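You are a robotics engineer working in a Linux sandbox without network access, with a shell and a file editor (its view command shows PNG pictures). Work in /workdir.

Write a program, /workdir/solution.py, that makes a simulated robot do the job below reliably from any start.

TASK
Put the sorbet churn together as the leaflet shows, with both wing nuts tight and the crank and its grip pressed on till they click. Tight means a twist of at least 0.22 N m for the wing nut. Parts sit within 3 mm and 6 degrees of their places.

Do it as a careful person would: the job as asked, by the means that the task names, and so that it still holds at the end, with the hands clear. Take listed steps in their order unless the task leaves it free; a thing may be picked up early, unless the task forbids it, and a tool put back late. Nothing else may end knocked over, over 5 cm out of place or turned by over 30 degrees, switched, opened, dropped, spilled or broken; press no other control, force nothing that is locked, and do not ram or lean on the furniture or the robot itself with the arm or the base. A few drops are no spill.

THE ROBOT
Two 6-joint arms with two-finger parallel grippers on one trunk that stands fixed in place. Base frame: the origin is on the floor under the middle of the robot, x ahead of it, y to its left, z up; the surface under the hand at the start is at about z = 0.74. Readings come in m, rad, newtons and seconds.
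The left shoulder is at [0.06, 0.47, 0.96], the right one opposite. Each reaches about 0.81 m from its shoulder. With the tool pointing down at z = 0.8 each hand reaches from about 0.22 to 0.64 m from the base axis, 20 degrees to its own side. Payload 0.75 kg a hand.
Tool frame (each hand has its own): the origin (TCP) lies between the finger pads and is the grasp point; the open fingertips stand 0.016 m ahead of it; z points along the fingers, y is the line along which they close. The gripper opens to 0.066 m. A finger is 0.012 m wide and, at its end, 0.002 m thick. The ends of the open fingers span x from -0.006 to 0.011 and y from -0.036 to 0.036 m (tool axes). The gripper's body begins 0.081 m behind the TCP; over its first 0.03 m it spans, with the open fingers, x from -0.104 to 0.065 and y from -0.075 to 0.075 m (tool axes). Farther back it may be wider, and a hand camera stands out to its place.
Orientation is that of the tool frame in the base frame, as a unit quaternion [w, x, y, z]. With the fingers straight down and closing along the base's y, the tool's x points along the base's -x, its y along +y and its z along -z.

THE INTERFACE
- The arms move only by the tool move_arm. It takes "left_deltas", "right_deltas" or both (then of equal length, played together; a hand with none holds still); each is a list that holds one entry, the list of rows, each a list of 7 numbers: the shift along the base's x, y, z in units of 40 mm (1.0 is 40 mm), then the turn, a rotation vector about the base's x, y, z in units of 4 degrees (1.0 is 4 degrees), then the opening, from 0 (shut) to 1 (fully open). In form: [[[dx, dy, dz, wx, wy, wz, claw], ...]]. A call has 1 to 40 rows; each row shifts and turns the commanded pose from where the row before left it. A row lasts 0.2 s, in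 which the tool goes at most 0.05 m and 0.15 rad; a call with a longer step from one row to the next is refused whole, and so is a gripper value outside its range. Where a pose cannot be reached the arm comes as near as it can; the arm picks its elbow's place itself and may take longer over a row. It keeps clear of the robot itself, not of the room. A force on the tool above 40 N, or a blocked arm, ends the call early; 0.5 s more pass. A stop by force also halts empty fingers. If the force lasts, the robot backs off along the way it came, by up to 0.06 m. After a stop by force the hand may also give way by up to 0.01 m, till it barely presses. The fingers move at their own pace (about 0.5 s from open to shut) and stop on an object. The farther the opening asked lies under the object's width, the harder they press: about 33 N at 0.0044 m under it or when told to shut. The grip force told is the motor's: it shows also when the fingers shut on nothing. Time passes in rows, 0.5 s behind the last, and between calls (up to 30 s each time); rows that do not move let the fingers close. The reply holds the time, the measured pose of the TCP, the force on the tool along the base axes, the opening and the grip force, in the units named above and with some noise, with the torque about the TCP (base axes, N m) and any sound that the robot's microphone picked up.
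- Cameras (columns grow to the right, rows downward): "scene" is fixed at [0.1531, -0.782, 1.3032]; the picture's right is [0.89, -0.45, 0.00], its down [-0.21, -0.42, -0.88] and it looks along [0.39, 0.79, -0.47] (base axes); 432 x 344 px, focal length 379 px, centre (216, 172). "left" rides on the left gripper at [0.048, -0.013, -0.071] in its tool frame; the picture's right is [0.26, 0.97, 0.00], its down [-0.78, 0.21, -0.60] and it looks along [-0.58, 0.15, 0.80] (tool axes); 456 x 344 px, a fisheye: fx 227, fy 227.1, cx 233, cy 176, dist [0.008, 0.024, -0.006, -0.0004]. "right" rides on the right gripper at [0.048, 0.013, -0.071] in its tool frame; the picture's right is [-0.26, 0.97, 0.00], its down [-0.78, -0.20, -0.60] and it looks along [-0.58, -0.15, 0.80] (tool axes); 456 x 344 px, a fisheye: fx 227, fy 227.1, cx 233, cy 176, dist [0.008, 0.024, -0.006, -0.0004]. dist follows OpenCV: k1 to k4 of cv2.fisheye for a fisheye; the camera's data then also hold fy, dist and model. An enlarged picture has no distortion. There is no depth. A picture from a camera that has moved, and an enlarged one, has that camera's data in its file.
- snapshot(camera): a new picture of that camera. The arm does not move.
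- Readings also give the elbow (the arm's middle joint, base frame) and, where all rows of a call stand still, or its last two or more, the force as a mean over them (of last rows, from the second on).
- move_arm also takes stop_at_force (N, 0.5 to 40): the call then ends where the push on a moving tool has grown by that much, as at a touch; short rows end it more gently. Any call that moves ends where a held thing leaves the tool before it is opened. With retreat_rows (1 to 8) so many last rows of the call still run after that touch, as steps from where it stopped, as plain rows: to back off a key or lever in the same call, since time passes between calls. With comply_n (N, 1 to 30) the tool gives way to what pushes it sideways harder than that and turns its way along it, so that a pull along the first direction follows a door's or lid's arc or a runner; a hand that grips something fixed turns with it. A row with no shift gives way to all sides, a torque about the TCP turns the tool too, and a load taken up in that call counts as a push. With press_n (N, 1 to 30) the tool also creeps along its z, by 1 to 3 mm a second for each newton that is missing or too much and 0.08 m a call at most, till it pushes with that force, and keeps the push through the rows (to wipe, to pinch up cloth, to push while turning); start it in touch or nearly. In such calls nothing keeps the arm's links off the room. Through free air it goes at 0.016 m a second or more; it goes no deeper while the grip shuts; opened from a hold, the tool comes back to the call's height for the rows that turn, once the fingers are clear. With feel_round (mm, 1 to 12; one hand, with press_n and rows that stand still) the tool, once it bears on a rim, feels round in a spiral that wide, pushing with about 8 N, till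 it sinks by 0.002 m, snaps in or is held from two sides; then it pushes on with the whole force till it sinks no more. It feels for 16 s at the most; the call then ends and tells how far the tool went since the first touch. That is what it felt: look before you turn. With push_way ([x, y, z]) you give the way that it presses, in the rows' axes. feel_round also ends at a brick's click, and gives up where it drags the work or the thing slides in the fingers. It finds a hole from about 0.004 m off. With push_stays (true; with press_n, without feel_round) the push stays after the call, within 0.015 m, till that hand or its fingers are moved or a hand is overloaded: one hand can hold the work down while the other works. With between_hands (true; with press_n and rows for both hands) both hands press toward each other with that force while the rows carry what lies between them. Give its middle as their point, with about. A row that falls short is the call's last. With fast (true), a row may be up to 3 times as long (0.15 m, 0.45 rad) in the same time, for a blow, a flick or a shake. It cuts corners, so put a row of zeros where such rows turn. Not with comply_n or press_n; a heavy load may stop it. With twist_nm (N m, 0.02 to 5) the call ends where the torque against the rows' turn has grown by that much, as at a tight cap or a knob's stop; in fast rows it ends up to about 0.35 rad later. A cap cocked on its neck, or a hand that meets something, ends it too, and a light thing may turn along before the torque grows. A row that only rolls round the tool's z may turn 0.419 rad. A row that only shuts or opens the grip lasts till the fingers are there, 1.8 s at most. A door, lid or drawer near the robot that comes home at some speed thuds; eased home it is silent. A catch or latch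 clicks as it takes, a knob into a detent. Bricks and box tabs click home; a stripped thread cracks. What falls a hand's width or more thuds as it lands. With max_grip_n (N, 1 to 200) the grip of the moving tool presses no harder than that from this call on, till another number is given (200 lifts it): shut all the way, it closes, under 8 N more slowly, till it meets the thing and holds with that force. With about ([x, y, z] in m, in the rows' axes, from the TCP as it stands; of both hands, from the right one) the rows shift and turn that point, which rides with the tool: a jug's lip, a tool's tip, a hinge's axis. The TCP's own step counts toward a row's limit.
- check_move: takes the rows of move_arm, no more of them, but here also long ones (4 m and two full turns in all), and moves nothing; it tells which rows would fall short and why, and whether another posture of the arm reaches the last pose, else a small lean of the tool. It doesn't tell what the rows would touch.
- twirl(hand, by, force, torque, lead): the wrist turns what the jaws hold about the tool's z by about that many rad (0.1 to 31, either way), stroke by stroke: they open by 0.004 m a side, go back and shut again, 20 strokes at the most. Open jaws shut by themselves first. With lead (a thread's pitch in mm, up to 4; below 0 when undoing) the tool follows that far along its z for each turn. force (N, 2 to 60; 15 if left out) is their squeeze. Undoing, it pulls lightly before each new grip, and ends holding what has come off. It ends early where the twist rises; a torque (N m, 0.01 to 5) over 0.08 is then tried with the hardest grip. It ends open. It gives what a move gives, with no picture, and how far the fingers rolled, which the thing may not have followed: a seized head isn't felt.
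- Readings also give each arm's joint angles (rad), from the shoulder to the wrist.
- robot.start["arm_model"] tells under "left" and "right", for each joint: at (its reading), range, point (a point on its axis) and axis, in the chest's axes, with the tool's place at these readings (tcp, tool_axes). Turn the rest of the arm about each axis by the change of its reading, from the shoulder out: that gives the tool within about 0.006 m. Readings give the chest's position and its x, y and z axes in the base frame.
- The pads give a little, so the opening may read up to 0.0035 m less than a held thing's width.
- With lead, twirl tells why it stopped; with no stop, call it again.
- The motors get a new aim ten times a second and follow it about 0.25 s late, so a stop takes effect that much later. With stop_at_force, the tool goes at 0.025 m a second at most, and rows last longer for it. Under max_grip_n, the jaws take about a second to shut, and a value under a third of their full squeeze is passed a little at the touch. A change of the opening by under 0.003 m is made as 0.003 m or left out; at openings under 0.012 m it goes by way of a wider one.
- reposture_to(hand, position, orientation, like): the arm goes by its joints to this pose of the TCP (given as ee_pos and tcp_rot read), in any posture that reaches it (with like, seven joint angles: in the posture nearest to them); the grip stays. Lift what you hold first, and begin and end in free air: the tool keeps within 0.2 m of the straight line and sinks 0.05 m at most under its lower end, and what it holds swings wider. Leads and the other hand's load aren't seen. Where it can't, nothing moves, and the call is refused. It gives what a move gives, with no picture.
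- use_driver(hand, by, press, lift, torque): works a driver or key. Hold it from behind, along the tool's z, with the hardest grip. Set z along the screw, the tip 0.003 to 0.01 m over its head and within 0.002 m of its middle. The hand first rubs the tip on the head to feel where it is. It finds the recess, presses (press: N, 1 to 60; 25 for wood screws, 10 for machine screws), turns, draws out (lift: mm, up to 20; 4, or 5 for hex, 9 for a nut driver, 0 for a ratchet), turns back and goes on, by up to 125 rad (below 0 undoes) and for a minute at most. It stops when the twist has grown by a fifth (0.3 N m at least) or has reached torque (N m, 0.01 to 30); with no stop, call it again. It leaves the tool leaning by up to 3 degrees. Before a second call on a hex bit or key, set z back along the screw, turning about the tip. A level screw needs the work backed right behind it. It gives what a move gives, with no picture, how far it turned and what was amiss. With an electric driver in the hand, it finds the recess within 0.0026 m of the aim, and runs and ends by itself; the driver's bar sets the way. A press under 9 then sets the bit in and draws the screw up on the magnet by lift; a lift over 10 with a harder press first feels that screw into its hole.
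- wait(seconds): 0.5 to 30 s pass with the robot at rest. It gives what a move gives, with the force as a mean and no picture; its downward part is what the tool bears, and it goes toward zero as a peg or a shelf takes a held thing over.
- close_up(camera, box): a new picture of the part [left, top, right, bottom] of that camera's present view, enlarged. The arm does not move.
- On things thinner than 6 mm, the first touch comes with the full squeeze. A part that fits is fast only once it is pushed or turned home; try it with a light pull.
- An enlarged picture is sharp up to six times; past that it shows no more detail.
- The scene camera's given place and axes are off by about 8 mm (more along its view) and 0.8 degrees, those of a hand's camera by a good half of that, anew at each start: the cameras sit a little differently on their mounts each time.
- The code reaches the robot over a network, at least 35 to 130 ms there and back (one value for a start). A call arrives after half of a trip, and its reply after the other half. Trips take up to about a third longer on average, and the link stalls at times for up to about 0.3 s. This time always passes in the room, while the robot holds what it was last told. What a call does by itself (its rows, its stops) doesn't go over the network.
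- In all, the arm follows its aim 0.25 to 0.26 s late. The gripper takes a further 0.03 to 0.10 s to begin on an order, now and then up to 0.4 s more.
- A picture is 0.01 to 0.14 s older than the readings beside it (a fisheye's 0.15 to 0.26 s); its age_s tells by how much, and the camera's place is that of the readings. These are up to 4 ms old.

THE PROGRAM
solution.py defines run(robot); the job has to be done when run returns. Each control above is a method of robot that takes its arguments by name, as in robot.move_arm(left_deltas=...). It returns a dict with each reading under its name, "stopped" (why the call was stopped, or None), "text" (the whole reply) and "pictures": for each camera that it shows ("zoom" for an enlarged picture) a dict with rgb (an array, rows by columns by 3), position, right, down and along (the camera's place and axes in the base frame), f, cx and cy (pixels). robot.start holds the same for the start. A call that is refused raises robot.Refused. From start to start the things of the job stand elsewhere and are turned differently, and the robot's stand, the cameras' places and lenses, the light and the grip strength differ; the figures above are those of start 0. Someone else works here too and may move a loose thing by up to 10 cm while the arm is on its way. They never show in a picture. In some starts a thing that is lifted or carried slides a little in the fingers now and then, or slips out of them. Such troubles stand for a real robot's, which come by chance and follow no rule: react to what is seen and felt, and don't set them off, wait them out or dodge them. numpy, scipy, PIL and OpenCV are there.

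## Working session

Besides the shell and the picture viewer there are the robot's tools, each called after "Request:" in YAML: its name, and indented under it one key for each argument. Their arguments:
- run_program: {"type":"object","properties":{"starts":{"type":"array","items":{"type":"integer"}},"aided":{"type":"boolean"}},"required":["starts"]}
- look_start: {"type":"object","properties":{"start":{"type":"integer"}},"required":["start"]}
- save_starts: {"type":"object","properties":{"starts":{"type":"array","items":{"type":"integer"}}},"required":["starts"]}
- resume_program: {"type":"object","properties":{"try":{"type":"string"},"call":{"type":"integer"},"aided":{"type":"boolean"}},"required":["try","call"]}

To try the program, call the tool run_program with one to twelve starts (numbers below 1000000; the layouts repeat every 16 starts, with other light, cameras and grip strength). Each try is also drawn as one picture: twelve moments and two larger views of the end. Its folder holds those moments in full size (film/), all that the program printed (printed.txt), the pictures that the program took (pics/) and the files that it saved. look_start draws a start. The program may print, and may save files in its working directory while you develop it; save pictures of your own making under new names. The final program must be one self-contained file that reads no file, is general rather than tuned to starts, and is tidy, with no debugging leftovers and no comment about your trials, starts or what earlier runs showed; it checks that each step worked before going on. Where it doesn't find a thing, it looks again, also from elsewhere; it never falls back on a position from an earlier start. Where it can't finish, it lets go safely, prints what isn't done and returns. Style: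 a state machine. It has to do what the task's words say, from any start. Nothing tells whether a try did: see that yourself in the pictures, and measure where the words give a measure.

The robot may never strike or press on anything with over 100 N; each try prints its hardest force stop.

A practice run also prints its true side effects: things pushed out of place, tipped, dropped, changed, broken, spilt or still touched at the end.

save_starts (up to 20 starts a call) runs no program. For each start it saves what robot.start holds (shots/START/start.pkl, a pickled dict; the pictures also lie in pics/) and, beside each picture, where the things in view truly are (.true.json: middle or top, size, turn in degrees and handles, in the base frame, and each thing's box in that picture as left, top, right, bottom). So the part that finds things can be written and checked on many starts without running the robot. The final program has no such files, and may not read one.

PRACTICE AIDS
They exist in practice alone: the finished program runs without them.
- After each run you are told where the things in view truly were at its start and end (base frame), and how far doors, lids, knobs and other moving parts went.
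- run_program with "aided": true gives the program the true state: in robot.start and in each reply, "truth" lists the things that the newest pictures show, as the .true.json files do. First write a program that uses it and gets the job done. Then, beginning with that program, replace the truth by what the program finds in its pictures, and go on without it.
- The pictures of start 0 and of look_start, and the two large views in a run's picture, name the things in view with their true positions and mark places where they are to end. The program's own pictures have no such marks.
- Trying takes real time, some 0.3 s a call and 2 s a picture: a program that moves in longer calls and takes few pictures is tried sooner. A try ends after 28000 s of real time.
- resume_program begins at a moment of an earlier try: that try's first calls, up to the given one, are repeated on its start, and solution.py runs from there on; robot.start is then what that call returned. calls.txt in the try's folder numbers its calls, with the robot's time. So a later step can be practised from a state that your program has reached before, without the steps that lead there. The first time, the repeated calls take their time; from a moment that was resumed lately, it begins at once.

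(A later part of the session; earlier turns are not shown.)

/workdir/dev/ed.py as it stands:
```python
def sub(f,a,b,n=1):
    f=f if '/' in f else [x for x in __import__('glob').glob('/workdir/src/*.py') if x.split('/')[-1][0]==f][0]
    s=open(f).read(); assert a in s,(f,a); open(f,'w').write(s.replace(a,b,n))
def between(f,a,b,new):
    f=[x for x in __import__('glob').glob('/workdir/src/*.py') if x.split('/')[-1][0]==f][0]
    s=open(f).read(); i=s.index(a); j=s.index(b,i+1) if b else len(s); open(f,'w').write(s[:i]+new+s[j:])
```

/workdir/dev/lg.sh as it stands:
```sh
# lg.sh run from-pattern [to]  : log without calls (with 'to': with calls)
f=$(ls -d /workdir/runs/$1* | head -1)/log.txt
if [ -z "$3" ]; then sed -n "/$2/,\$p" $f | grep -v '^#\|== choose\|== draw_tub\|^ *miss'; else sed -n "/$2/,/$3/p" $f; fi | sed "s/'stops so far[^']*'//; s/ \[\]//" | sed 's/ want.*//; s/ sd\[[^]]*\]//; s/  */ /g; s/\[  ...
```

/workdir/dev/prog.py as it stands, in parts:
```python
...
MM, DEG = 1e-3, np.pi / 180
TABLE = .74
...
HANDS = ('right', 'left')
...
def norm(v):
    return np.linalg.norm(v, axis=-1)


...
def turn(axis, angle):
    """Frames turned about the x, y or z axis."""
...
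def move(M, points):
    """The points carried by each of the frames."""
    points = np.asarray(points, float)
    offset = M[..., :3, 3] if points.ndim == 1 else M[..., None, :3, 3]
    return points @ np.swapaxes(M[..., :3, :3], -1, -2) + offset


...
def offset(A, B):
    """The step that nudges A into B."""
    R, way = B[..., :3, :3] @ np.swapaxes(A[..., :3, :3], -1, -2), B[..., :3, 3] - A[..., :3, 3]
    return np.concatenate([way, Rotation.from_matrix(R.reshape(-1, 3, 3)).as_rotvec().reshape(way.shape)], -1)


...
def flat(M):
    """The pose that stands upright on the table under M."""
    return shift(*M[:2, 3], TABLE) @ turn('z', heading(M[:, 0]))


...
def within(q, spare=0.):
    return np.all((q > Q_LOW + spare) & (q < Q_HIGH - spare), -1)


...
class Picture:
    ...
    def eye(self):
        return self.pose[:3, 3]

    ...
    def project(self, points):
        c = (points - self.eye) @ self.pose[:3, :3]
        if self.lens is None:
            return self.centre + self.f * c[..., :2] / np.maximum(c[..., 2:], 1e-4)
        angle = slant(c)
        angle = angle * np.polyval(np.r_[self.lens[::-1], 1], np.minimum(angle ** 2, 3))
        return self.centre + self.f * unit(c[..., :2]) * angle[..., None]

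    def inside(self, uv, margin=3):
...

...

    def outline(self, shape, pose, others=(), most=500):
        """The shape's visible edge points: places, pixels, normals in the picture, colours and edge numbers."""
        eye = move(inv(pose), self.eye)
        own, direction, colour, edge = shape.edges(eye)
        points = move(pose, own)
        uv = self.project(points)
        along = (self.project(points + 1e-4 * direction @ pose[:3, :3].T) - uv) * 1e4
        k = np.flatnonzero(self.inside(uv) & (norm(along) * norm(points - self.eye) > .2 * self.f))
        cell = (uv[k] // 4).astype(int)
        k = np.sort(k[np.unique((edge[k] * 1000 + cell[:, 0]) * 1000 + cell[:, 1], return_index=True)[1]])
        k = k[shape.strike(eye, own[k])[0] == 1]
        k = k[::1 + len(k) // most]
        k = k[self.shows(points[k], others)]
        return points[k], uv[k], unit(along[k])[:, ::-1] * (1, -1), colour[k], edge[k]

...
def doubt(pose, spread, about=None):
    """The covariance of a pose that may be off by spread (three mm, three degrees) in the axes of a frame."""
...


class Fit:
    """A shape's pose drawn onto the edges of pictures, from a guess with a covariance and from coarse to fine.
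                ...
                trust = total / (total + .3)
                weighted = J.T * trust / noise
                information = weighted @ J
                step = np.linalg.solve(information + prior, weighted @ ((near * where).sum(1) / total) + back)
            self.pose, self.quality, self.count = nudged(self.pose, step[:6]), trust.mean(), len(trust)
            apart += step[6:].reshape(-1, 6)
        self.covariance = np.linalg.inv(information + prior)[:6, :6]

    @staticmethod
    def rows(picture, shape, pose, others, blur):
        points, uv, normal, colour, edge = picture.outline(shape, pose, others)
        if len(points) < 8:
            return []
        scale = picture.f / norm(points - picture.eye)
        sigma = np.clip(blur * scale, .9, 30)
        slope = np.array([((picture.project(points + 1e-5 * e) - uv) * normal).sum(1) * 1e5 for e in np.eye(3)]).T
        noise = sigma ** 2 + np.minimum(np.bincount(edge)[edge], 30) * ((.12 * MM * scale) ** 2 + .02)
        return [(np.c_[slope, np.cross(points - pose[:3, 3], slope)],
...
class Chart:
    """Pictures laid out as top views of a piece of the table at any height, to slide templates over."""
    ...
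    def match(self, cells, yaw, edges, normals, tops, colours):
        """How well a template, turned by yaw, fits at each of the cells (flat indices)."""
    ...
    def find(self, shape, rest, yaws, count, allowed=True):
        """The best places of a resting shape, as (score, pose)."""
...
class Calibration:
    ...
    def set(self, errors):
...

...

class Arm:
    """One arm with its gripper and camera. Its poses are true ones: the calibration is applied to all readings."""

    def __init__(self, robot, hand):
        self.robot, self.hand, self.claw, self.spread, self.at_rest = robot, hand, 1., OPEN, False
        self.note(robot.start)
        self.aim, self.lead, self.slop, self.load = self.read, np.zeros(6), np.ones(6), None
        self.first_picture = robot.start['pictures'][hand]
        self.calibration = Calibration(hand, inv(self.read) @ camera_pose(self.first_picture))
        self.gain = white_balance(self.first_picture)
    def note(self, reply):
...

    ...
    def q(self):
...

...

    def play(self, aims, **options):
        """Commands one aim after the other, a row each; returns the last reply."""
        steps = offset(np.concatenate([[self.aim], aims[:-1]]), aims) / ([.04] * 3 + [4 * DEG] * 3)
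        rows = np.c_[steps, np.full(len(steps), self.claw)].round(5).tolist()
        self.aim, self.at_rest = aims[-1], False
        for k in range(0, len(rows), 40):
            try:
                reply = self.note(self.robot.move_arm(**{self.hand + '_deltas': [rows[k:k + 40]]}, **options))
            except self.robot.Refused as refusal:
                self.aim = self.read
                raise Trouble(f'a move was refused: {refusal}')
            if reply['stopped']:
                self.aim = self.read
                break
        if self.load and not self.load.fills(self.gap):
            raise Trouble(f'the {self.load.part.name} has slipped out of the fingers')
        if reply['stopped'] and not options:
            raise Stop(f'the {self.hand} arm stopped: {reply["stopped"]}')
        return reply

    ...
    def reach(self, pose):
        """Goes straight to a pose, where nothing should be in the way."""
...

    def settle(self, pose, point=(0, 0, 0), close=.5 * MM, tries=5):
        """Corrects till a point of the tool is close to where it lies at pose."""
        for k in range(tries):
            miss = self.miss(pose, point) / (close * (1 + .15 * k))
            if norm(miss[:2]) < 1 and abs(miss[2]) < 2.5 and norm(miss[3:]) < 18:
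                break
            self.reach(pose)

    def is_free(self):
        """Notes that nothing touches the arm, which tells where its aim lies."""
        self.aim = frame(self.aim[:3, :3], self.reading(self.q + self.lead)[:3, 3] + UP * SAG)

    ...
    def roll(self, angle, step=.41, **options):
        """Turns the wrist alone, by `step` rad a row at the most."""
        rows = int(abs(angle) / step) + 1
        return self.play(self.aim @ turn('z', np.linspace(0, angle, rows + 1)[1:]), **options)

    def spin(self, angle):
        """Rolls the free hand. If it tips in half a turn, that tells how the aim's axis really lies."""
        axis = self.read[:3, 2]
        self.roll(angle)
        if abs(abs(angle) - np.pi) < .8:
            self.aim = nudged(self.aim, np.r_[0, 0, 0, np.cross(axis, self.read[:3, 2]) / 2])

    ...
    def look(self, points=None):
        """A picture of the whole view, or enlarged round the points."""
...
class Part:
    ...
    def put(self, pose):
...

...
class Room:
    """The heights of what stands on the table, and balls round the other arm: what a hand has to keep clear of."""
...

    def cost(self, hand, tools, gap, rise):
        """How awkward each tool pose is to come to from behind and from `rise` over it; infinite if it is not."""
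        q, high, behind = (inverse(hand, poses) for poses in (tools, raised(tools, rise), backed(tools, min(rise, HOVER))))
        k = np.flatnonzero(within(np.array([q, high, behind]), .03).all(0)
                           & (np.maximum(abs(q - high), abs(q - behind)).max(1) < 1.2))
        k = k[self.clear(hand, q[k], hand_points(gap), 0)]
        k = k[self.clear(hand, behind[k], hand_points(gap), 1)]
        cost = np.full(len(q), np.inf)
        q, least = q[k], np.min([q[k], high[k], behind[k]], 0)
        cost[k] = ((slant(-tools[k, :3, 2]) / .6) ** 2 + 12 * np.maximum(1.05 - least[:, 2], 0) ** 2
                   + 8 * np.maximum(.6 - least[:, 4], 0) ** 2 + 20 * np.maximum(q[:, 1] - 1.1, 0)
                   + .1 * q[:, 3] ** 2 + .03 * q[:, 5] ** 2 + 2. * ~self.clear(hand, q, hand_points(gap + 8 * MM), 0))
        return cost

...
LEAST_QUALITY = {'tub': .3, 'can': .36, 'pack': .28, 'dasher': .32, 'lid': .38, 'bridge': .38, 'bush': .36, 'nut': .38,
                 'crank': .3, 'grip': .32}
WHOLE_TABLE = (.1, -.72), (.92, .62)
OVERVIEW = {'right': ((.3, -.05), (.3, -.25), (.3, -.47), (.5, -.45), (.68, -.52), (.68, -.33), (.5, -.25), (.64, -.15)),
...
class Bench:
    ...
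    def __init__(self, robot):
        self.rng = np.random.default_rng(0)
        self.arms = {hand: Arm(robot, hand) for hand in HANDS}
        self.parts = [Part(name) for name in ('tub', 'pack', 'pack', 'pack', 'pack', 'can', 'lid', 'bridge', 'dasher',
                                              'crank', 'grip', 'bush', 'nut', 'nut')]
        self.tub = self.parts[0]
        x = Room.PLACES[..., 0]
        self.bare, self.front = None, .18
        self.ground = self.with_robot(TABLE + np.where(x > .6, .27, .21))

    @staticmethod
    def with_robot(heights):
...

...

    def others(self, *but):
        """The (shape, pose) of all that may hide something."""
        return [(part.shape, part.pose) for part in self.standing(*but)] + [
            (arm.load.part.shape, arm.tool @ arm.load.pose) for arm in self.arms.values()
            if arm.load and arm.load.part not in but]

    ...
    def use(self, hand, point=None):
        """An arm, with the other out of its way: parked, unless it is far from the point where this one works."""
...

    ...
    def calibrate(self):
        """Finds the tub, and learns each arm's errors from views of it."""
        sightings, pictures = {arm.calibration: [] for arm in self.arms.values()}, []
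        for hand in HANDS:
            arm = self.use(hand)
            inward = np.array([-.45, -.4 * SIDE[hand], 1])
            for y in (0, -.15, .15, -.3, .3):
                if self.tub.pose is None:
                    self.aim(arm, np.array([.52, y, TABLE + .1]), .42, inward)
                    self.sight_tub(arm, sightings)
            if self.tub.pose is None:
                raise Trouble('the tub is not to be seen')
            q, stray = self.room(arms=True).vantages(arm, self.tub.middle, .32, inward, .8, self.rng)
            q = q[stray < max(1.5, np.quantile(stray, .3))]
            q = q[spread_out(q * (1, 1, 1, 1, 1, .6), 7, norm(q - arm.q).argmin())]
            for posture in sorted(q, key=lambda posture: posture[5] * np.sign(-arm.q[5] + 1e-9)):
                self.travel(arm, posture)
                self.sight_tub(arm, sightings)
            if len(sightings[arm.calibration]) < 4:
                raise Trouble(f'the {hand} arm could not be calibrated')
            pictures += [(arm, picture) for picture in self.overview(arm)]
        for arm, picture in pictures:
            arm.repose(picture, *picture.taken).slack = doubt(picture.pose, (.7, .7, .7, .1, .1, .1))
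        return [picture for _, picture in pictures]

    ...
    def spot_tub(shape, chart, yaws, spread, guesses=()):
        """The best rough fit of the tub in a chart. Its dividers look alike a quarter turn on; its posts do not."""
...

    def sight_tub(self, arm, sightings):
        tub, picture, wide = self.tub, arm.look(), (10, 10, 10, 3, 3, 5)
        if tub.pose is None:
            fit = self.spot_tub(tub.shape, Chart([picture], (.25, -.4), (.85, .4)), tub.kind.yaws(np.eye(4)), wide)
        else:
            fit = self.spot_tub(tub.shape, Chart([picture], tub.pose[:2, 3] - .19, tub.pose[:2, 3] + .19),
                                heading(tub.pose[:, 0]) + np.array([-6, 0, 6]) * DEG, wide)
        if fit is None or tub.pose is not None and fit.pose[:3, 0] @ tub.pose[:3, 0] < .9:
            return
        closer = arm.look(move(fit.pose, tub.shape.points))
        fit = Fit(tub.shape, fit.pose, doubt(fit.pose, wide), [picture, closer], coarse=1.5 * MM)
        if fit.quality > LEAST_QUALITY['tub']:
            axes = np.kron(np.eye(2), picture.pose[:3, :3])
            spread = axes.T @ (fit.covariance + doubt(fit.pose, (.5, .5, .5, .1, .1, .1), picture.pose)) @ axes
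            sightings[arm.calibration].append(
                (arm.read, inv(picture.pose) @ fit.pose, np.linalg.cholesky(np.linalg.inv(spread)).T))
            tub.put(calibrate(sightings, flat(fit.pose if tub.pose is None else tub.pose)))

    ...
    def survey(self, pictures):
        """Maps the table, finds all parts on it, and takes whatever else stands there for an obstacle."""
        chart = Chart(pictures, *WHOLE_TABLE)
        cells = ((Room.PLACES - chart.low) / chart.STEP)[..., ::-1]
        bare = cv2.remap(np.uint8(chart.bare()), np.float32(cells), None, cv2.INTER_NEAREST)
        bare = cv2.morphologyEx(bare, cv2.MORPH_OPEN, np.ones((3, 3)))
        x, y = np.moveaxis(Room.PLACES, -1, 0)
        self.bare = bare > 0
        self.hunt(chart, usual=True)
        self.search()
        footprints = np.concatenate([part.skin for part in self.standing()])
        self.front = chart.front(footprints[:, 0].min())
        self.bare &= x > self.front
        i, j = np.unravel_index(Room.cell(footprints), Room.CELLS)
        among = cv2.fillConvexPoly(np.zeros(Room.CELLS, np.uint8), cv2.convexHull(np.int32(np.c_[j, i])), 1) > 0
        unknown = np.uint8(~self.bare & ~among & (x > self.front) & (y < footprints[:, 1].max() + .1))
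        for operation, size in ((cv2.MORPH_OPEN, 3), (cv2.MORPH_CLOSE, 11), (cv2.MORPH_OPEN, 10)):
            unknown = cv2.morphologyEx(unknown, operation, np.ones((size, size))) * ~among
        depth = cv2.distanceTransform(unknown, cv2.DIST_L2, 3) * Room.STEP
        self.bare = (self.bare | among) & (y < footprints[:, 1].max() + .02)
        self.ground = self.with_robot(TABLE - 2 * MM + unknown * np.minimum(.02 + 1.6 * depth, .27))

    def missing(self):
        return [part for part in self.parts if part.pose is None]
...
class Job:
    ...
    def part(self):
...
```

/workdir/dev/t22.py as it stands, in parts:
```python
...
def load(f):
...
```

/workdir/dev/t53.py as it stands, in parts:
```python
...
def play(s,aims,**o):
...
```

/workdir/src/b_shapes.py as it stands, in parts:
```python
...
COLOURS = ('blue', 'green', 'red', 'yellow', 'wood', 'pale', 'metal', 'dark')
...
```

```bash
cd /workdir && python3 - <<'E'
import re
for s,which in ((4,1),(4,2),(13,3)):
    L=open(f'runs/040_start{s}/log.txt').read().split('\n')
    idx=[i for i,l in enumerate(L) if l.startswith('  CHECK pack')][which]
    j=[k for k in range(idx) if L[k].startswith('== let_go')][-1]
    for l in L[j-20:j]:
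        l=re.sub(r"\['stops.*","",l);l=re.sub(r' +',' ',l).replace('[ ','[')
        print(re.sub(r' T.*','',l)[:140] if l.startswith('#') else l[:140],end='' if l.startswith('#') else '\n')
    print()
E
```

```text
#368 t475 move r n1 d[1.5 0. -10.7] p[384.3 -140.4 916.7] F[1.7, 2.1, 1.8] miss[0.8 1.5 0.7 -0.1 0.3 0.2] want[-0. 0.7 1. ] got[-0. 0.3 1.9] lead[0.2 1. 0.2]>[-0. 1. 0.2]
#369 t476 move r n1 d[2.6 2.9 -3.2] p[384.5 -140.3 908.3] F[-9.8, -8.2, -3.0] miss[0.6 1.4 2.9 0.5 -0.2 0.2] want[-0. 0.8 -0.2] got[-0. 1.1 -0. ] lead[-0. 1. 0.2]>[-0. 1. -0.2]
#370 t477 move r n1 d[1.3 2. 10.9] p[385.4 -138. 910.8] F[-1.7, -1.6, -7.0] miss[-0.3 -0.9 0.6 0. -0.1 -0.1] want[-0. -0.2 -0.2] got[0. -0. -0.5] lead[-0. 1. -0.2]>[-0.1 -0.2 -0.2]
#371 t477 move r n1 d[-0.6 -3.3 4.8] p[385.8 -138. 913.7] F[6.2, 7.1, -7.9] miss[-0.7 -0.9 -2.3 -0.3 0.1 -0. ] want[-0. -0.2 0.3] got[-0.1 -0.4 0. ] lead[-0.1 -0.2 -0.2]>[-0.2 -1. 0.3]
#372 t478 move r n1 d[-1.5 -0.6 -6.4] p[386.9 -138.7 913.2] F[7.6, 7.9, -1.7] miss[-1.8 -0.2 -1.8 -0.2 0.3 -0.1] want[0. 0.1 0.3] got[-0.1 0. 0.1] lead[-0.2 -1. 0.3]>[0. -0.4 0.3]
#373 t479 move r n1 d[-4.1 0.5 -5.3] p[383.9 -139.6 910.5] F[5.2, 5.0, -1.5] miss[1.2 0.7 0.8 0.1 -0.1 -0. ] want[0.1 0.1 0.2] got[0.1 0. 0.5] lead[0. -0.4 0.3]>[0.1 0.1 0.3]
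#374 t480 move r n1 d[4.2 1.4 1.1] p[384. -139.4 912.3] F[-8.5, -8.4, -4.0] miss[1.1 0.5 -1. 0.2 -0.1 0. ] want[-0. 0.1 -0.3] got[0. -0. -0.3] lead[0.1 0.1 0.3]>[-0.1 0.5 -0.3]
#375 t480 move r n1 d[1.1 -0.3 -5.1] p[384.8 -139.1 911.6] F[-6.8, -6.0, -0.5] miss[0.3 0.2 -0.3 0.1 -0.1 -0. ] want[-0.1 0.1 0. ] got[-0.1 0.1 -0.1] lead[-0.1 0.5 -0.3]>[-0.2 0.9 0. ]
#376 t481 move r n1 d[-0.5 -0.6 -0.6] p[385.2 -138.1 911. ] F[-2.4, -1.0, 0.4] miss[-0. -0.8 0.4 -0.1 -0.2 0.2] want[-0. -0. 0.1] got[-0. 0.1 -0.1] lead[-0.2 0.9 0. ]>[-0.2 0.6 0.3]
#377 t482 move r n1 d[0.3 -0.5 5.1] p[386.8 -138.2 910.5] F[4.9, 5.0, -2.5] miss[-1.6 -0.8 1. -0.3 0.4 0.1] want[0. -0.1 0.2] got[-0. -0.1 0.3] lead[-0.2 0.6 0.3]>[-0. -0. 0.3]

#412 t514 move r n1 d[0.4 1. -11.8] p[383.8 -138.5 918.2] F[0.9, 0.4, 1.8] miss[0.1 0.3 -0.2 0.1 -0.3 0.1] want[0.1 0.9 1. ] got[0. 1. 0.8] lead[0.2 1. 0.3]>[0.2 1. 0.3]
#413 t515 move r n1 d[0.1 0.2 -6.1] p[383.4 -137.9 911.6] F[1.6, 1.3, 1.6] miss[0.6 -0.4 0.6 -0.2 0.1 -0. ] want[0.1 0.3 0.8] got[0.1 0.2 1.1] lead[0.2 1. 0.3]>[0.1 1. 0.3]
#414 t516 move r n1 d[3.8 0.1 3.5] p[382.7 -139.2 909.9] F[-8.3, -9.0, -3.8] miss[1.2 1. 2.2 0.2 0. -0.1] want[-0.1 0.1 -0.3] got[0. 0.1 0.2] lead[0.1 1. 0.3]>[-0.2 1. 0.3]
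#415 t517 move r n1 d[3.4 3.9 5.5] p[386.7 -136.5 914.7] F[-11.8, -10.6, -4.6] miss[-2.7 -1.7 -2.5 -0.3 0.4 -0. ] want[-0.1 0. -0.5] got[-0.1 0.1 -1.1] lead[-0.2 1. 0.3]>[-0.2 0.9 -0.2]
#416 t518 move r n1 d[-4.8 -2. -2. ] p[385.5 -136.8 912.4] F[1.6, 0.8, -2.1] miss[-1.5 -1.5 -0.1 -0.4 0.3 -0. ] want[0. -0.1 0.7] got[0. -0. 0.5] lead[-0.2 0.9 -0.2]>[0. 0.5 0.2]
#417 t518 move r n1 d[-2. -1.5 2.4] p[384.6 -137.3 912.3] F[5.5, 6.4, -2.9] miss[-0.6 -0.9 -0.1 -0.1 -0. -0. ] want[0. -0.1 0.2] got[0. 0. -0.1] lead[0. 0.5 0.2]>[0.2 -0. 0.3]
#418 t519 move r n1 d[-0.3 -0.3 4.2] p[383.4 -138.7 912.4] F[8.6, 8.3, -5.7] miss[0.5 0.5 -0.4 0.2 -0.2 -0. ] want[0. -0.1 0.2] got[0. -0.1 0.1] lead[0.2 -0. 0.3]>[0.2 -0.6 0.3]
#419 t520 move r n1 d[1.1 1. 1.3] p[384.7 -137.5 912.4] F[13.0, 12.2, -4.6] miss[-0.8 -0.7 -0.2 -0.1 0.3 0.1] want[0. -0. 0.1] got[0.1 -0. 0.1] lead[0.2 -0.6 0.3]>[0.1 -0.8 0.3]
#420 t521 move r n1 d[-0.3 -1.6 0.2] p[383.8 -137.8 913.5] F[11.7, 11.5, -5.8] miss[0.1 -0.4 -1.3 -0.2 0.1 0.1] want[-0.1 -0. 0.1] got[-0. -0.2 0.1] lead[0.1 -0.8 0.3]>[-0.1 -1. 0.3]
#421 t521 move r n1 d[0.9 -1.6 -6.8] p[382.3 -139.1 912.7] F[-2.1, -1.6, -3.8] miss[1.6 0.9 -0.7 0.2 -0.2 0.1] want[-0. 0.2 -0. ] got[0. 0. 0.1] lead[-0.1 -1. 0.3]>[-0.2 -0.1 0.1]

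#476 t606 move r n1 d[-0.2 1.5 -12.2] p[435.6 -68.3 914.7] F[-0.7, -0.1, 3.2] miss[-0.6 1.3 0.4 0.1 0.2 0.3] want[-0. 0.8 0.9] got[-0. 0.8 1.1] lead[-0.1 1.2 0.4]>[-0.1 1.2 0.4]
#477 t607 move r n1 d[-2.1 2.2 -5.9] p[435.4 -67.1 909.2] F[0.5, 0.5, 1.0] miss[-0.4 0.1 -0.1 -0.3 0.3 0.1] want[0. 0.4 0.3] got[0. 0.2 0.7] lead[-0.1 1.2 0.4]>[0. 1.2 0.4]
#478 t608 move r n1 d[0.6 1.7 3.8] p[435.3 -66.7 908.9] F[-9.3, -14.1, -3.1] miss[-0.3 -0.3 0.2 -0.2 0.2 -0. ] want[0. 0.2 -0.4] got[0. 0.1 -0.2] lead[0. 1.2 0.4]>[0.1 1.2 -0.4]
#479 t609 move r n1 d[-0.5 -0.2 0.2] p[434.5 -66.9 908.1] F[-7.1, -13.1, -3.6] miss[0.5 -0.1 1. 0.1 -0.3 -0.4] want[0. 0.1 -0.2] got[-0. 0. -0.] lead[0.1 1.2 -0.4]>[0.1 1.2 -0.4]
#480 t610 move r n1 d[0.6 0. 1.3] p[434.4 -67.1 910.4] F[-8.0, -14.2, -2.2] miss[0.6 0.1 -1.3 0.2 -0.2 0.2] want[0. 0. -0.1] got[0. 0.1 -0.6] lead[0.1 1.2 -0.4]>[0.2 1.1 -0.4]
#481 t610 move r n1 d[-0.1 -1.7 -3.6] p[434.5 -66.2 908.8] F[2.0, 2.8, 1.0] miss[0.5 -0.8 0.3 -0. -0.1 0. ] want[-0. -0.1 0.4] got[0. 0.1 0.2] lead[0.2 1.1 -0.4]>[0. 0.8 0.4]
#482 t611 move r n1 d[2.1 -1.6 5.4] p[435.8 -68. 907.7] F[5.3, 8.4, -1.5] miss[-0.8 1. 1.4 0.3 0.3 0.2] want[-0.1 -0.1 0.2] got[-0.1 0. 0.4] lead[0. 0.8 0.4]>[-0.2 0.1 0.4]
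#483 t612 move r n1 d[0.3 3.4 10. ] p[435.8 -67.9 907.8] F[0.4, 1.7, -8.2] miss[-0.8 0.9 1.3 0.4 0.2 0. ] want[-0. -0.1 -0.2] got[-0. 0.1 -0.2] lead[-0.2 0.1 0.4]>[-0.2 -0.7 -0.4]
#484 t613 move r n1 d[-0.7 1.4 6. ] p[434.9 -66.6 908.3] F[3.9, 4.3, -9.9] miss[0.1 -0.4 0.8 0.2 0.5 0.2] want[0. -0.2 0. ] got[0.2 -0. 0. ] lead[-0.2 -0.7 -0.4]>[0.2 -1.2 -0.4]
#485 t614 move r n1 d[2.1 -2.5 0.4] p[436.2 -66.1 911.5] F[5.0, 7.7, -9.0] miss[-1.2 -0.9 -2.4 -0.4 0.3 -0.4] want[-0.2 -0.2 -0. ] got[-0.3 -0.5 0.1] lead[0.2 -1.2 -0.4]>[-0.2 -1.2 -0.4]
```

```bash
cd /workdir && python3 - <<'E'
import re
for s in (0,1,2,4,6,7,13):
    L=open(f'runs/040_start{s}/log.txt').read().split('\n');cur=None;out={}
    for l in L:
        if l.startswith('== pick'): cur=l.split()[2]
        if l.startswith('=='): st=l.split()[1]
        m=re.match(r'  fit\d+ #\d+ (\w+) q([\d.]+) n(\d+)',l)
        if m and st=='insert' and (m.group(1),cur) in(('dasher','lid'),('dasher','bush'),('dasher','crank'),('crank','grip')): out.setdefault(cur,[]).append(m.group(2)[1:]+'/'+m.group(3))
    print(s,out)
E
W=170 sh dev/lg.sh 040_start2 "== pick can" "TROUBLE recover" | grep -v wait | head -40
```

```text
0 {'lid': ['.38/191', '.41/161'], 'bush': ['.50/161', '.51/160']}
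1 {'lid': ['.37/229', '.29/214'], 'bush': ['.50/197', '.52/194'], 'crank': ['.50/44', '.49/44', '.49/28'], 'grip': ['.12/350', '.15/397', '.14/407']}
2 {'lid': ['.38/214', '.37/154'], 'bush': ['.54/198', '.55/181']}
4 {'lid': ['.44/153', '.49/163'], 'bush': ['.16/139', '.18/128']}
6 {'lid': ['.52/166', '.38/197', '.37/179'], 'bush': ['.54/72', '.54/74'], 'crank': ['.52/37', '.52/41', '.52/34'], 'grip': ['.60/424', '.57/527', '.57/553']}
7 {'lid': ['.46/145', '.42/132', '.47/149'], 'bush': ['.54/130', '.53/112', '.50/118'], 'crank': ['.51/37', '.55/19'], 'grip': ['.55/459', '.54/482', '.53/478']}
13 {'lid': ['.42/305', '.44/304', '.41/318'], 'bush': ['.50/171', '.49/125', '.44/121']}

== pick can right cost3.0 lean0/0 [291.6 -96.7]->[562 -438] #117
#118 t191 r n10 d[-195 170.7 -66.6] p[327.5 -120 923.9] F[10.3 13.1 -0.4] T-0.01 q-0.20 gap19.0 
 fit99 #120 can q0.65 n393 d[-0.4 0.8 0.6 0.3 0.3 -0.1] at[291.2 -95.9 740.9] y-0.4
#121 t194 r n2 d[2.8 1.2 -35.8] p[329.1 -116.8 899.6] F[1.0 2.2 4.7] T0.1 q-0.20 gap19.0  miss[0.8 -0.2 0.6 0.2 -0.1 -0]
#122 t195 r n2 d[0.8 -0.5 -16.4] p[330.1 -116.6 882.9] F[1.6 2.8 4.2] T0.06 q-0.20 gap19.0  miss[0 -0.4 0.3 -0.1 0 0.1]
#123 t196 r n1 d[0.2 -0.8 -10.7] p[330.1 -117.5 873.6] F[3.0 0.8 4.8] T0.0 q-0.20 gap19.0  miss[0 0.5 -1.4 -0.1 0.1 -0]
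#124 t196 r n1 d[-0.9 1 -8.4] p[330.8 -117 864.6] F[1.7 2.6 5.4] T0.03 q-0.20 gap19.0  miss[-0.6 0 0.6 -0.1 0.1 -0]
#125 t197 r n1 d[0 0 0] p[330 -116.3 864.5] F[1.1 3.3 7.9] T0.06 q-0.21 gap3.5 
#126 t199 r n6 d[2.5 3.6 70.9] p[330.1 -117.1 913.5] F[-3.4 -4.4 -2.8] T0.02 q-0.20 gap0.0 ['stopped in row 5 (right hand): the held thing left the tool; the commanded po
 TROUBLE pick the can has slipped out of the fingers
== recover #126
#127 t200 r n1 d[0 0 0] p[329.9 -117.2 913.6] F[-3.4 -3.5 -1.9] T0.01 q-0.20 gap19.0 
#128 t202 r n6 d[-1.1 -0.9 55.1] p[329.6 -116.9 957.7] F[1.5 0.5 -8.0] T0.0 q-0.19 gap19.0  miss[0 -0.4 10.9 0.9 -0.6 0.3]
#129 t204 r n5 d[-81.4 4.8 22.4] p[250 -113.8 992.9] F[-7.8 -12.3 -4.8] T0.04 q-0.03 gap19.0 
#132 t206 r n2 d[59.3 19.7 15.1] p[308.7 -95 1006.1] F[-9.8 -13.9 -5.5] T0.01 q0.10 gap19.0 
#135 t209 r n2 d[38.9 -26.9 -12] p[347 -121.8 994.8] F[-12.3 -13.2 -4.6] T-0.03 q0.13 gap19.0 
 fit100 #137 can q0.68 n526 d[-1.9 2.5 0.7 0 0.1 0] at[291.8 -101.7 740.7] y0.0
 fit101 #137 can q0.20 n225 d[-0.1 0.8 -0.2 0 0 -2.1] at[294.3 -63.5 784.8] y89.5
 fit102 #137 can q0.20 n218 d[-3.7 0.5 -0.2 0 0 -1.4] at[297.3 -191.7 784.8] y-89.1
 fit103 #137 can q0.68 n245 d[-1.7 2.4 1.8 0.1 0 -0] at[291.9 -101.8 869.8] y180.0
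 TROUBLE recover the can is not where it was
== pick can right cost3.0 lean0/0 [291.8 -101.7]->[562 -438] #137
#138 t214 r n5 d[-26.4 -10.1 -65.4] p[320.4 -131 924.8] F[9.6 11.8 -0.7] T-0.02 q0.04 gap19.0 
 fit104 #140 can q0.67 n414 d[-0.8 0.6 0.1 0.2 0.1 -0] at[291 -101.1 740.8] y-0.0
#141 t216 r n2 d[3.2 -2.2 -36.3] p[322.4 -131.2 900.8] F[0.1 1.9 4.1] T0.0 q0.04 gap19.0  miss[0.4 0.1 -0.8 -0.2 0 0.2]
#142 t217 r n2 d[-0.4 0.4 -17.8] p[322.4 -131 882.1] F[1.5 0.7 4.8] T-0.02 q0.04 gap19.0  miss[0.5 -0.1 0.9 0.2 -0.3 0.1]
#143 t218 r n1 d[0.7 -0.3 -10.1] p[323.4 -132.1 870.6] F[2.4 2.6 4.2] T-0.04 q0.04 gap19.0  miss[-0.4 1 1.4 0.2 0.2 -0.3]
#144 t219 r n1 d[-0.9 1.4 -5.6] p[322.2 -131.1 864.5] F[0.8 0.7 4.2] T0.04 q0.04 gap19.0  miss[0.9 0 0.5 0 -0.3 -0]
#145 t220 r n1 d[0 0 0] p[322.6 -130.6 864.3] F[-0.1 0.9 4.0] T0.06 q0.05 gap3.5 
#146 t222 r n6 d[2.7 3.5 70] p[324 -130.3 915] F[-2.1 -2.3 -0.8] T0.01 q0.05 gap0.0 ['stopped in row 5 (right hand): the held thing left the tool; the commanded pose is n
 TROUBLE pick the can has slipped out of the fingers
== recover #146
#147 t223 r n1 d[0 0 0] p[324 -130.2 915.1] F[-2.5 -2.8 -1.3] T0.04 q0.05 gap19.0 
#148 t224 r n6 d[-0.9 -1 55.1] p[323 -132.1 960.9] F[1.1 1.4 -7.4] T-0.02 q0.05 gap19.0  miss[0.6 1.8 9.2 1.1 -0.7 0.3]
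#149 t227 r n10 d[13.7 50.2 23.3] p[335.3 -81.9 992.8] F[-10.4 -11.5 -4.3] T-0.05 q0.89 gap19.0 
#152 t230 r n2 d[-33.4 3 13.9] p[304.9 -78.6 1007.1] F[-9.7 -12.8 -5.2] T-0.11 q0.79 gap19.0 
#155 t232 r n2 d[-39.1 45.8 -9.6] p[261.5 -34.2 998.2] F[-8.8 -13.9 -3.8] T0.11 q0.84 gap19.0 
 fit105 #157 can q0.68 n491 d[-0.7 -1.3 0.5 0.1 0.1 0] at[291.9 -107.6 740.5] y0.0
 fit106 #157 can q0.25 n241 d[-0.5 5.3 -0.1 0.1 0 -0.2] at[297.8 -193 784.9] y89.4
```

```bash
cd /workdir && cp -r src src_040 && cat > /tmp/e1.py <<'E'
exec(open('/workdir/dev/ed.py').read())
# ---- arm
sub('d','''class Arm:
''','''class Refusal(Trouble):
    """The robot has not begun a move."""


class Arm:
''')
between('d','    def play(self','        if self.load and not self.load.fills','''    def play(self, aims, longest=.14, **options):
        """Commands one aim after the other, in rows that turn by `longest` rad at the most; returns the last reply."""
        steps = offset(np.concatenate([[self.aim], aims[:-1]]), aims)
        shares = 1 + np.maximum(norm(steps[:, :3]) / .047, norm(steps[:, 3:]) / longest).astype(int)
        steps = np.repeat(steps / shares[:, None], shares, 0) / ([.04] * 3 + [4 * DEG] * 3)
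        rows, self.at_rest = np.c_[steps, np.full(len(steps), self.claw)].round(5).tolist(), False
        for k in range(0, len(rows), 40):
            try:
                reply = self.note(self.robot.move_arm(**{self.hand + '_deltas': [rows[k:k + 40]]}, **options))
            except self.robot.Refused as refusal:
                raise Refusal(f'a move was refused: {refusal}')
            self.aim = self.read
            if reply['stopped']:
                break
        else:
            self.aim = aims[-1]
''')
between('d','    def settle(self','    def is_free','''    def settle(self, pose, point=(0, 0, 0), close=.5 * MM):
        """Corrects till a point of the tool is close to where it lies at pose; each try asks a little less."""
        for allowed in close * np.arange(1, 3, .2):
            miss = self.miss(pose, point)
            if norm(miss[:2]) < allowed and abs(miss[2]) < max(2 * MM, allowed) and norm(miss[3:]) < 18 * allowed:
                break
            self.reach(pose)

''')
between('d','        rows = int(abs(angle) / step) + 1','    def spin','''        aims = self.aim @ turn('z', np.linspace(0, angle, int(abs(angle) / step) + 2)[1:])
        try:
            return self.play(aims, .415, **options)
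        except Refusal:
            return self.play(aims, **options)

''')
# ---- vision
sub('c','''    def outline(self''','''    def has(self, colour, points):
        """Which of the points are seen in a colour."""
        uv = self.project(points)
        u, v = np.moveaxis(np.clip(uv.round().astype(int), 0, self.size - 1), -1, 0)
        return self.colours[COLOURS.index(colour), v, u] & self.inside(uv)

    def outline(self''')
# ---- planning
sub('e','def cost(self, hand, tools, gap, rise):','def cost(self, hand, tools, gap, rise, spare=.03):')
sub('e','within(np.array([q, high, behind]), .03)','within(np.array([q, high, behind]), spare)')
# ---- bench
sub('f','''WHOLE_TABLE =''','''POSTS = np.array(list(itertools.product((-120, -111, -102, 102, 111, 120), range(-12, 13, 4), [166]))) * MM
WHOLE_TABLE =''')
sub('f','''        x = Room.PLACES[..., 0]
        self.bare, self.front = None, .18
        self.ground = self.with_robot(TABLE + np.where(x > .6, .27, .21))
''','''        self.bare, self.front, self.surveyed = None, .18, False
        self.ground = self.with_robot(TABLE + np.where(Room.PLACES[..., 0] > .6, .27, .21))
''')
sub('f','''    def others(self''','''    def inside(self, part):
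        """Whether a part stands in or on the tub."""
        return norm((part.pose - self.tub.pose)[:2, 3]) < .135 and part.skin[:, 2].min() > TABLE + .012

    def others(self''')
sub('f','''        for hand in HANDS:
            arm = self.use(hand)
            inward''','''        for part in self.parts:
            part.put(None)
        for calibration in sightings:
            calibration.set(np.zeros(12))
        for hand in HANDS:
            arm = self.use(hand)
            inward''')
between('f','    @staticmethod\n    def spot_tub','        closer = arm.look','''    def spot_tub(self, shape, picture, spread):
        """The tub's rough pose in a picture, or None. Much of it looks alike at any turn, but not its green posts."""
        def rough(guess):
            return Fit(shape, guess, doubt(guess, spread), [picture], coarse=6 * MM, fine=MM)

        known = [] if self.tub.pose is None else [flat(self.tub.pose)]
        low, high = known[0][:2, 3] + np.array([[-.22], [.22]]) if known else ((.25, -.4), (.85, .4))
        found = Chart([picture], low, high).find(shape, np.eye(4), np.arange(0, np.pi, 7.5 * DEG), 1)
        fits = [rough(guess) for guess in known + [pose for _, pose in found]]
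        if not fits:
            return None
        poses = max(fits, key=lambda fit: fit.quality).pose @ turn('z', np.arange(0, np.pi, 2 * DEG))
        green = sum(np.roll(picture.has('green', move(poses, POSTS)).mean(1), k) for k in (-1, 0, 1)) / 3
        poses = rough(poses[green.argmax()]).pose @ self.tub.kind.alike
        return max(poses, key=lambda pose: sum(pose[:3, 0] @ old[:3, 0] for old in known)) if green.max() > .3 else None

    def sight_tub(self, arm, sightings):
        tub, picture, wide = self.tub, arm.look(), (10, 10, 10, 3, 3, 5)
        pose = self.spot_tub(tub.shape, picture, wide)
        if pose is None or tub.pose is not None and pose[:3, 0] @ tub.pose[:3, 0] < .9:
            return
''')
sub('f','''        closer = arm.look(move(fit.pose, tub.shape.points))
        fit = Fit(tub.shape, fit.pose, doubt(fit.pose, wide), [picture, closer], coarse=1.5 * MM)
        if fit.quality > LEAST_QUALITY['tub']:''','''        fit = Fit(tub.shape, pose, doubt(pose, wide), [picture, arm.look(move(pose, tub.shape.points))], coarse=1.5 * MM)
        if fit.quality > LEAST_QUALITY['tub'] + .08:''')
sub('f','''        self.ground = self.with_robot(TABLE - 2 * MM + unknown * np.minimum(.02 + 1.6 * depth, .27))
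''','''        self.ground = self.with_robot(TABLE - 2 * MM + unknown * np.minimum(.02 + 1.6 * depth, .27))
        self.surveyed = True
''')
E
python3 /tmp/e1.py; ls runs/040_start3 runs/040_start3/pics | head -20; cat runs/040_start3/pics/$(ls runs/040_start3/pics | grep json | sed -n 4p); grep -m3 " tub q" runs/040_start3/log.txt; for s in 0 1 2 4 5 6 7 10 13; do sed -n '1,/== choose/p' runs/040_start$s/log.txt | grep " tub q" | awk '{q[$2]=$4} END{for(k in q) printf "%s ", substr(q[k],3); print ""}' | tr ' ' '\n' | sort | tr '\n' ' '; echo; done
```

```text
runs/040_start3:
calls.txt
ck
film
film.png
fits
log.txt
pics
printed.txt
solution.py

runs/040_start3/pics:
000_left.json
000_left.png
000_right.json
000_right.png
000_scene.json
000_scene.png
005_right.json
005_right.png
{"position": [0.3282, -0.131, 1.1786], "right": [0.0915, 0.9153, 0.3921], "down": [0.6824, -0.3444, 0.6447], "along": [0.7252, 0.2086, -0.6561], "f": 227.0, "cx": 233.0, "cy": 176.0, "fy": 227.1, "dist": [0.008, 0.024, -0.006, -0.0004], "model": "fisheye", "age_s": 0.248}  fit1 #4 tub q0.35 n287 d[-1.5  6.  -1.6  2.9  0.4  5.9] sd[1.  1.1 1.1 0.5 0.3 0.5] at[556.5 -12.  738.4] y56.5
  fit2 #4 tub q0.34 n298 d[-6.   4.   0.7  2.5  1.8 -0.5] sd[1.1 1.  1.  0.4 0.3 0.5] at[552.  -14.  740.7] y140.1
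  fit3 #5 tub q0.37 n693 d[-8.2 -2.2  5.4 -0.2  2.1 -1.4] sd[0.3 0.3 0.4 0.2 0.1 0.2] at[548.4 -14.2 743.8] y55.1
 .33 .37 .40 .40 .41 .41 .41 .42 .42 .43 .44 .46 .46 .47 .48 .50 .51 .51 .51 .51 .52 .52 .52 .53 .53 .53 .53 .54 .58 .59 
 .39 .41 .41 .41 .42 .43 .43 .44 .45 .45 .45 .46 .46 .48 .48 .49 .50 .50 .51 .51 .51 .52 .52 .53 .54 .54 .55 .55 .56 .56 
 .32 .40 .41 .42 .42 .42 .43 .43 .43 .44 .44 .49 .50 .51 .51 .51 .51 .52 .52 .52 .53 .53 .53 .54 .54 .54 .54 .58 .58 .60 
 .25 .25 .28 .29 .39 .41 .41 .42 .43 .43 .43 .44 .44 .44 .47 .49 .49 .50 .50 .51 .51 .52 .52 .52 .53 .53 .53 .53 .54 .54 .55 .58 .60 .62 
 .32 .33 .38 .38 .40 .40 .41 .42 .42 .43 .44 .45 .45 .47 .48 .49 .49 .50 .50 .50 .51 .51 .51 .51 .51 .52 .52 .54 .55 .59 
 .38 .38 .38 .40 .40 .40 .40 .41 .41 .41 .42 .43 .47 .47 .49 .50 .51 .51 .51 .51 .52 .52 .52 .53 .53 .53 .54 .57 .57 .60 
 .34 .37 .38 .38 .39 .39 .40 .40 .41 .41 .41 .42 .44 .47 .47 .47 .48 .48 .48 .49 .49 .50 .50 .50 .50 .51 .51 .52 .52 .57 
 .38 .39 .40 .40 .40 .40 .41 .41 .42 .43 .43 .49 .49 .50 .50 .50 .50 .51 .51 .51 .51 .51 .52 .53 .53 .54 .55 .58 .58 .59 
 .27 .34 .36 .37 .38 .39 .39 .39 .39 .39 .40 .40 .42 .43 .44 .47 .48 .48 .48 .48 .50 .50 .50 .50 .51 .51 .51 .51 .52 .52 
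```

```bash
cd /workdir && diff -rq src src_040; sed -n '/def spot_tub/,/def overview/p' src/f_bench.py
```

```text
Files src/c_vision.py and src_040/c_vision.py differ
Files src/d_arm.py and src_040/d_arm.py differ
Files src/e_plan.py and src_040/e_plan.py differ
Files src/f_bench.py and src_040/f_bench.py differ
    def spot_tub(self, shape, picture, spread):
        """The tub's rough pose in a picture, or None. Much of it looks alike at any turn, but not its green posts."""
        def rough(guess):
            return Fit(shape, guess, doubt(guess, spread), [picture], coarse=6 * MM, fine=MM)

        known = [] if self.tub.pose is None else [flat(self.tub.pose)]
        low, high = known[0][:2, 3] + np.array([[-.22], [.22]]) if known else ((.25, -.4), (.85, .4))
        found = Chart([picture], low, high).find(shape, np.eye(4), np.arange(0, np.pi, 7.5 * DEG), 1)
        fits = [rough(guess) for guess in known + [pose for _, pose in found]]
        if not fits:
            return None
        poses = max(fits, key=lambda fit: fit.quality).pose @ turn('z', np.arange(0, np.pi, 2 * DEG))
        green = sum(np.roll(picture.has('green', move(poses, POSTS)).mean(1), k) for k in (-1, 0, 1)) / 3
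        poses = rough(poses[green.argmax()]).pose @ self.tub.kind.alike
        return max(poses, key=lambda pose: sum(pose[:3, 0] @ old[:3, 0] for old in known)) if green.max() > .3 else None

    def sight_tub(self, arm, sightings):
        tub, picture, wide = self.tub, arm.look(), (10, 10, 10, 3, 3, 5)
        pose = self.spot_tub(tub.shape, picture, wide)
        if pose is None or tub.pose is not None and pose[:3, 0] @ tub.pose[:3, 0] < .9:
            return
        fit = Fit(tub.shape, pose, doubt(pose, wide), [picture, arm.look(move(pose, tub.shape.points))], coarse=1.5 * MM)
        if fit.quality > LEAST_QUALITY['tub'] + .08:
            axes = np.kron(np.eye(2), picture.pose[:3, :3])
            spread = axes.T @ (fit.covariance + doubt(fit.pose, (.5, .5, .5, .1, .1, .1), picture.pose)) @ axes
            sightings[arm.calibration].append(
                (arm.read, inv(picture.pose) @ fit.pose, np.linalg.cholesky(np.linalg.inv(spread)).T))
            tub.put(calibrate(sightings, flat(fit.pose if tub.pose is None else tub.pose)))

    def overview(self, arm):
```

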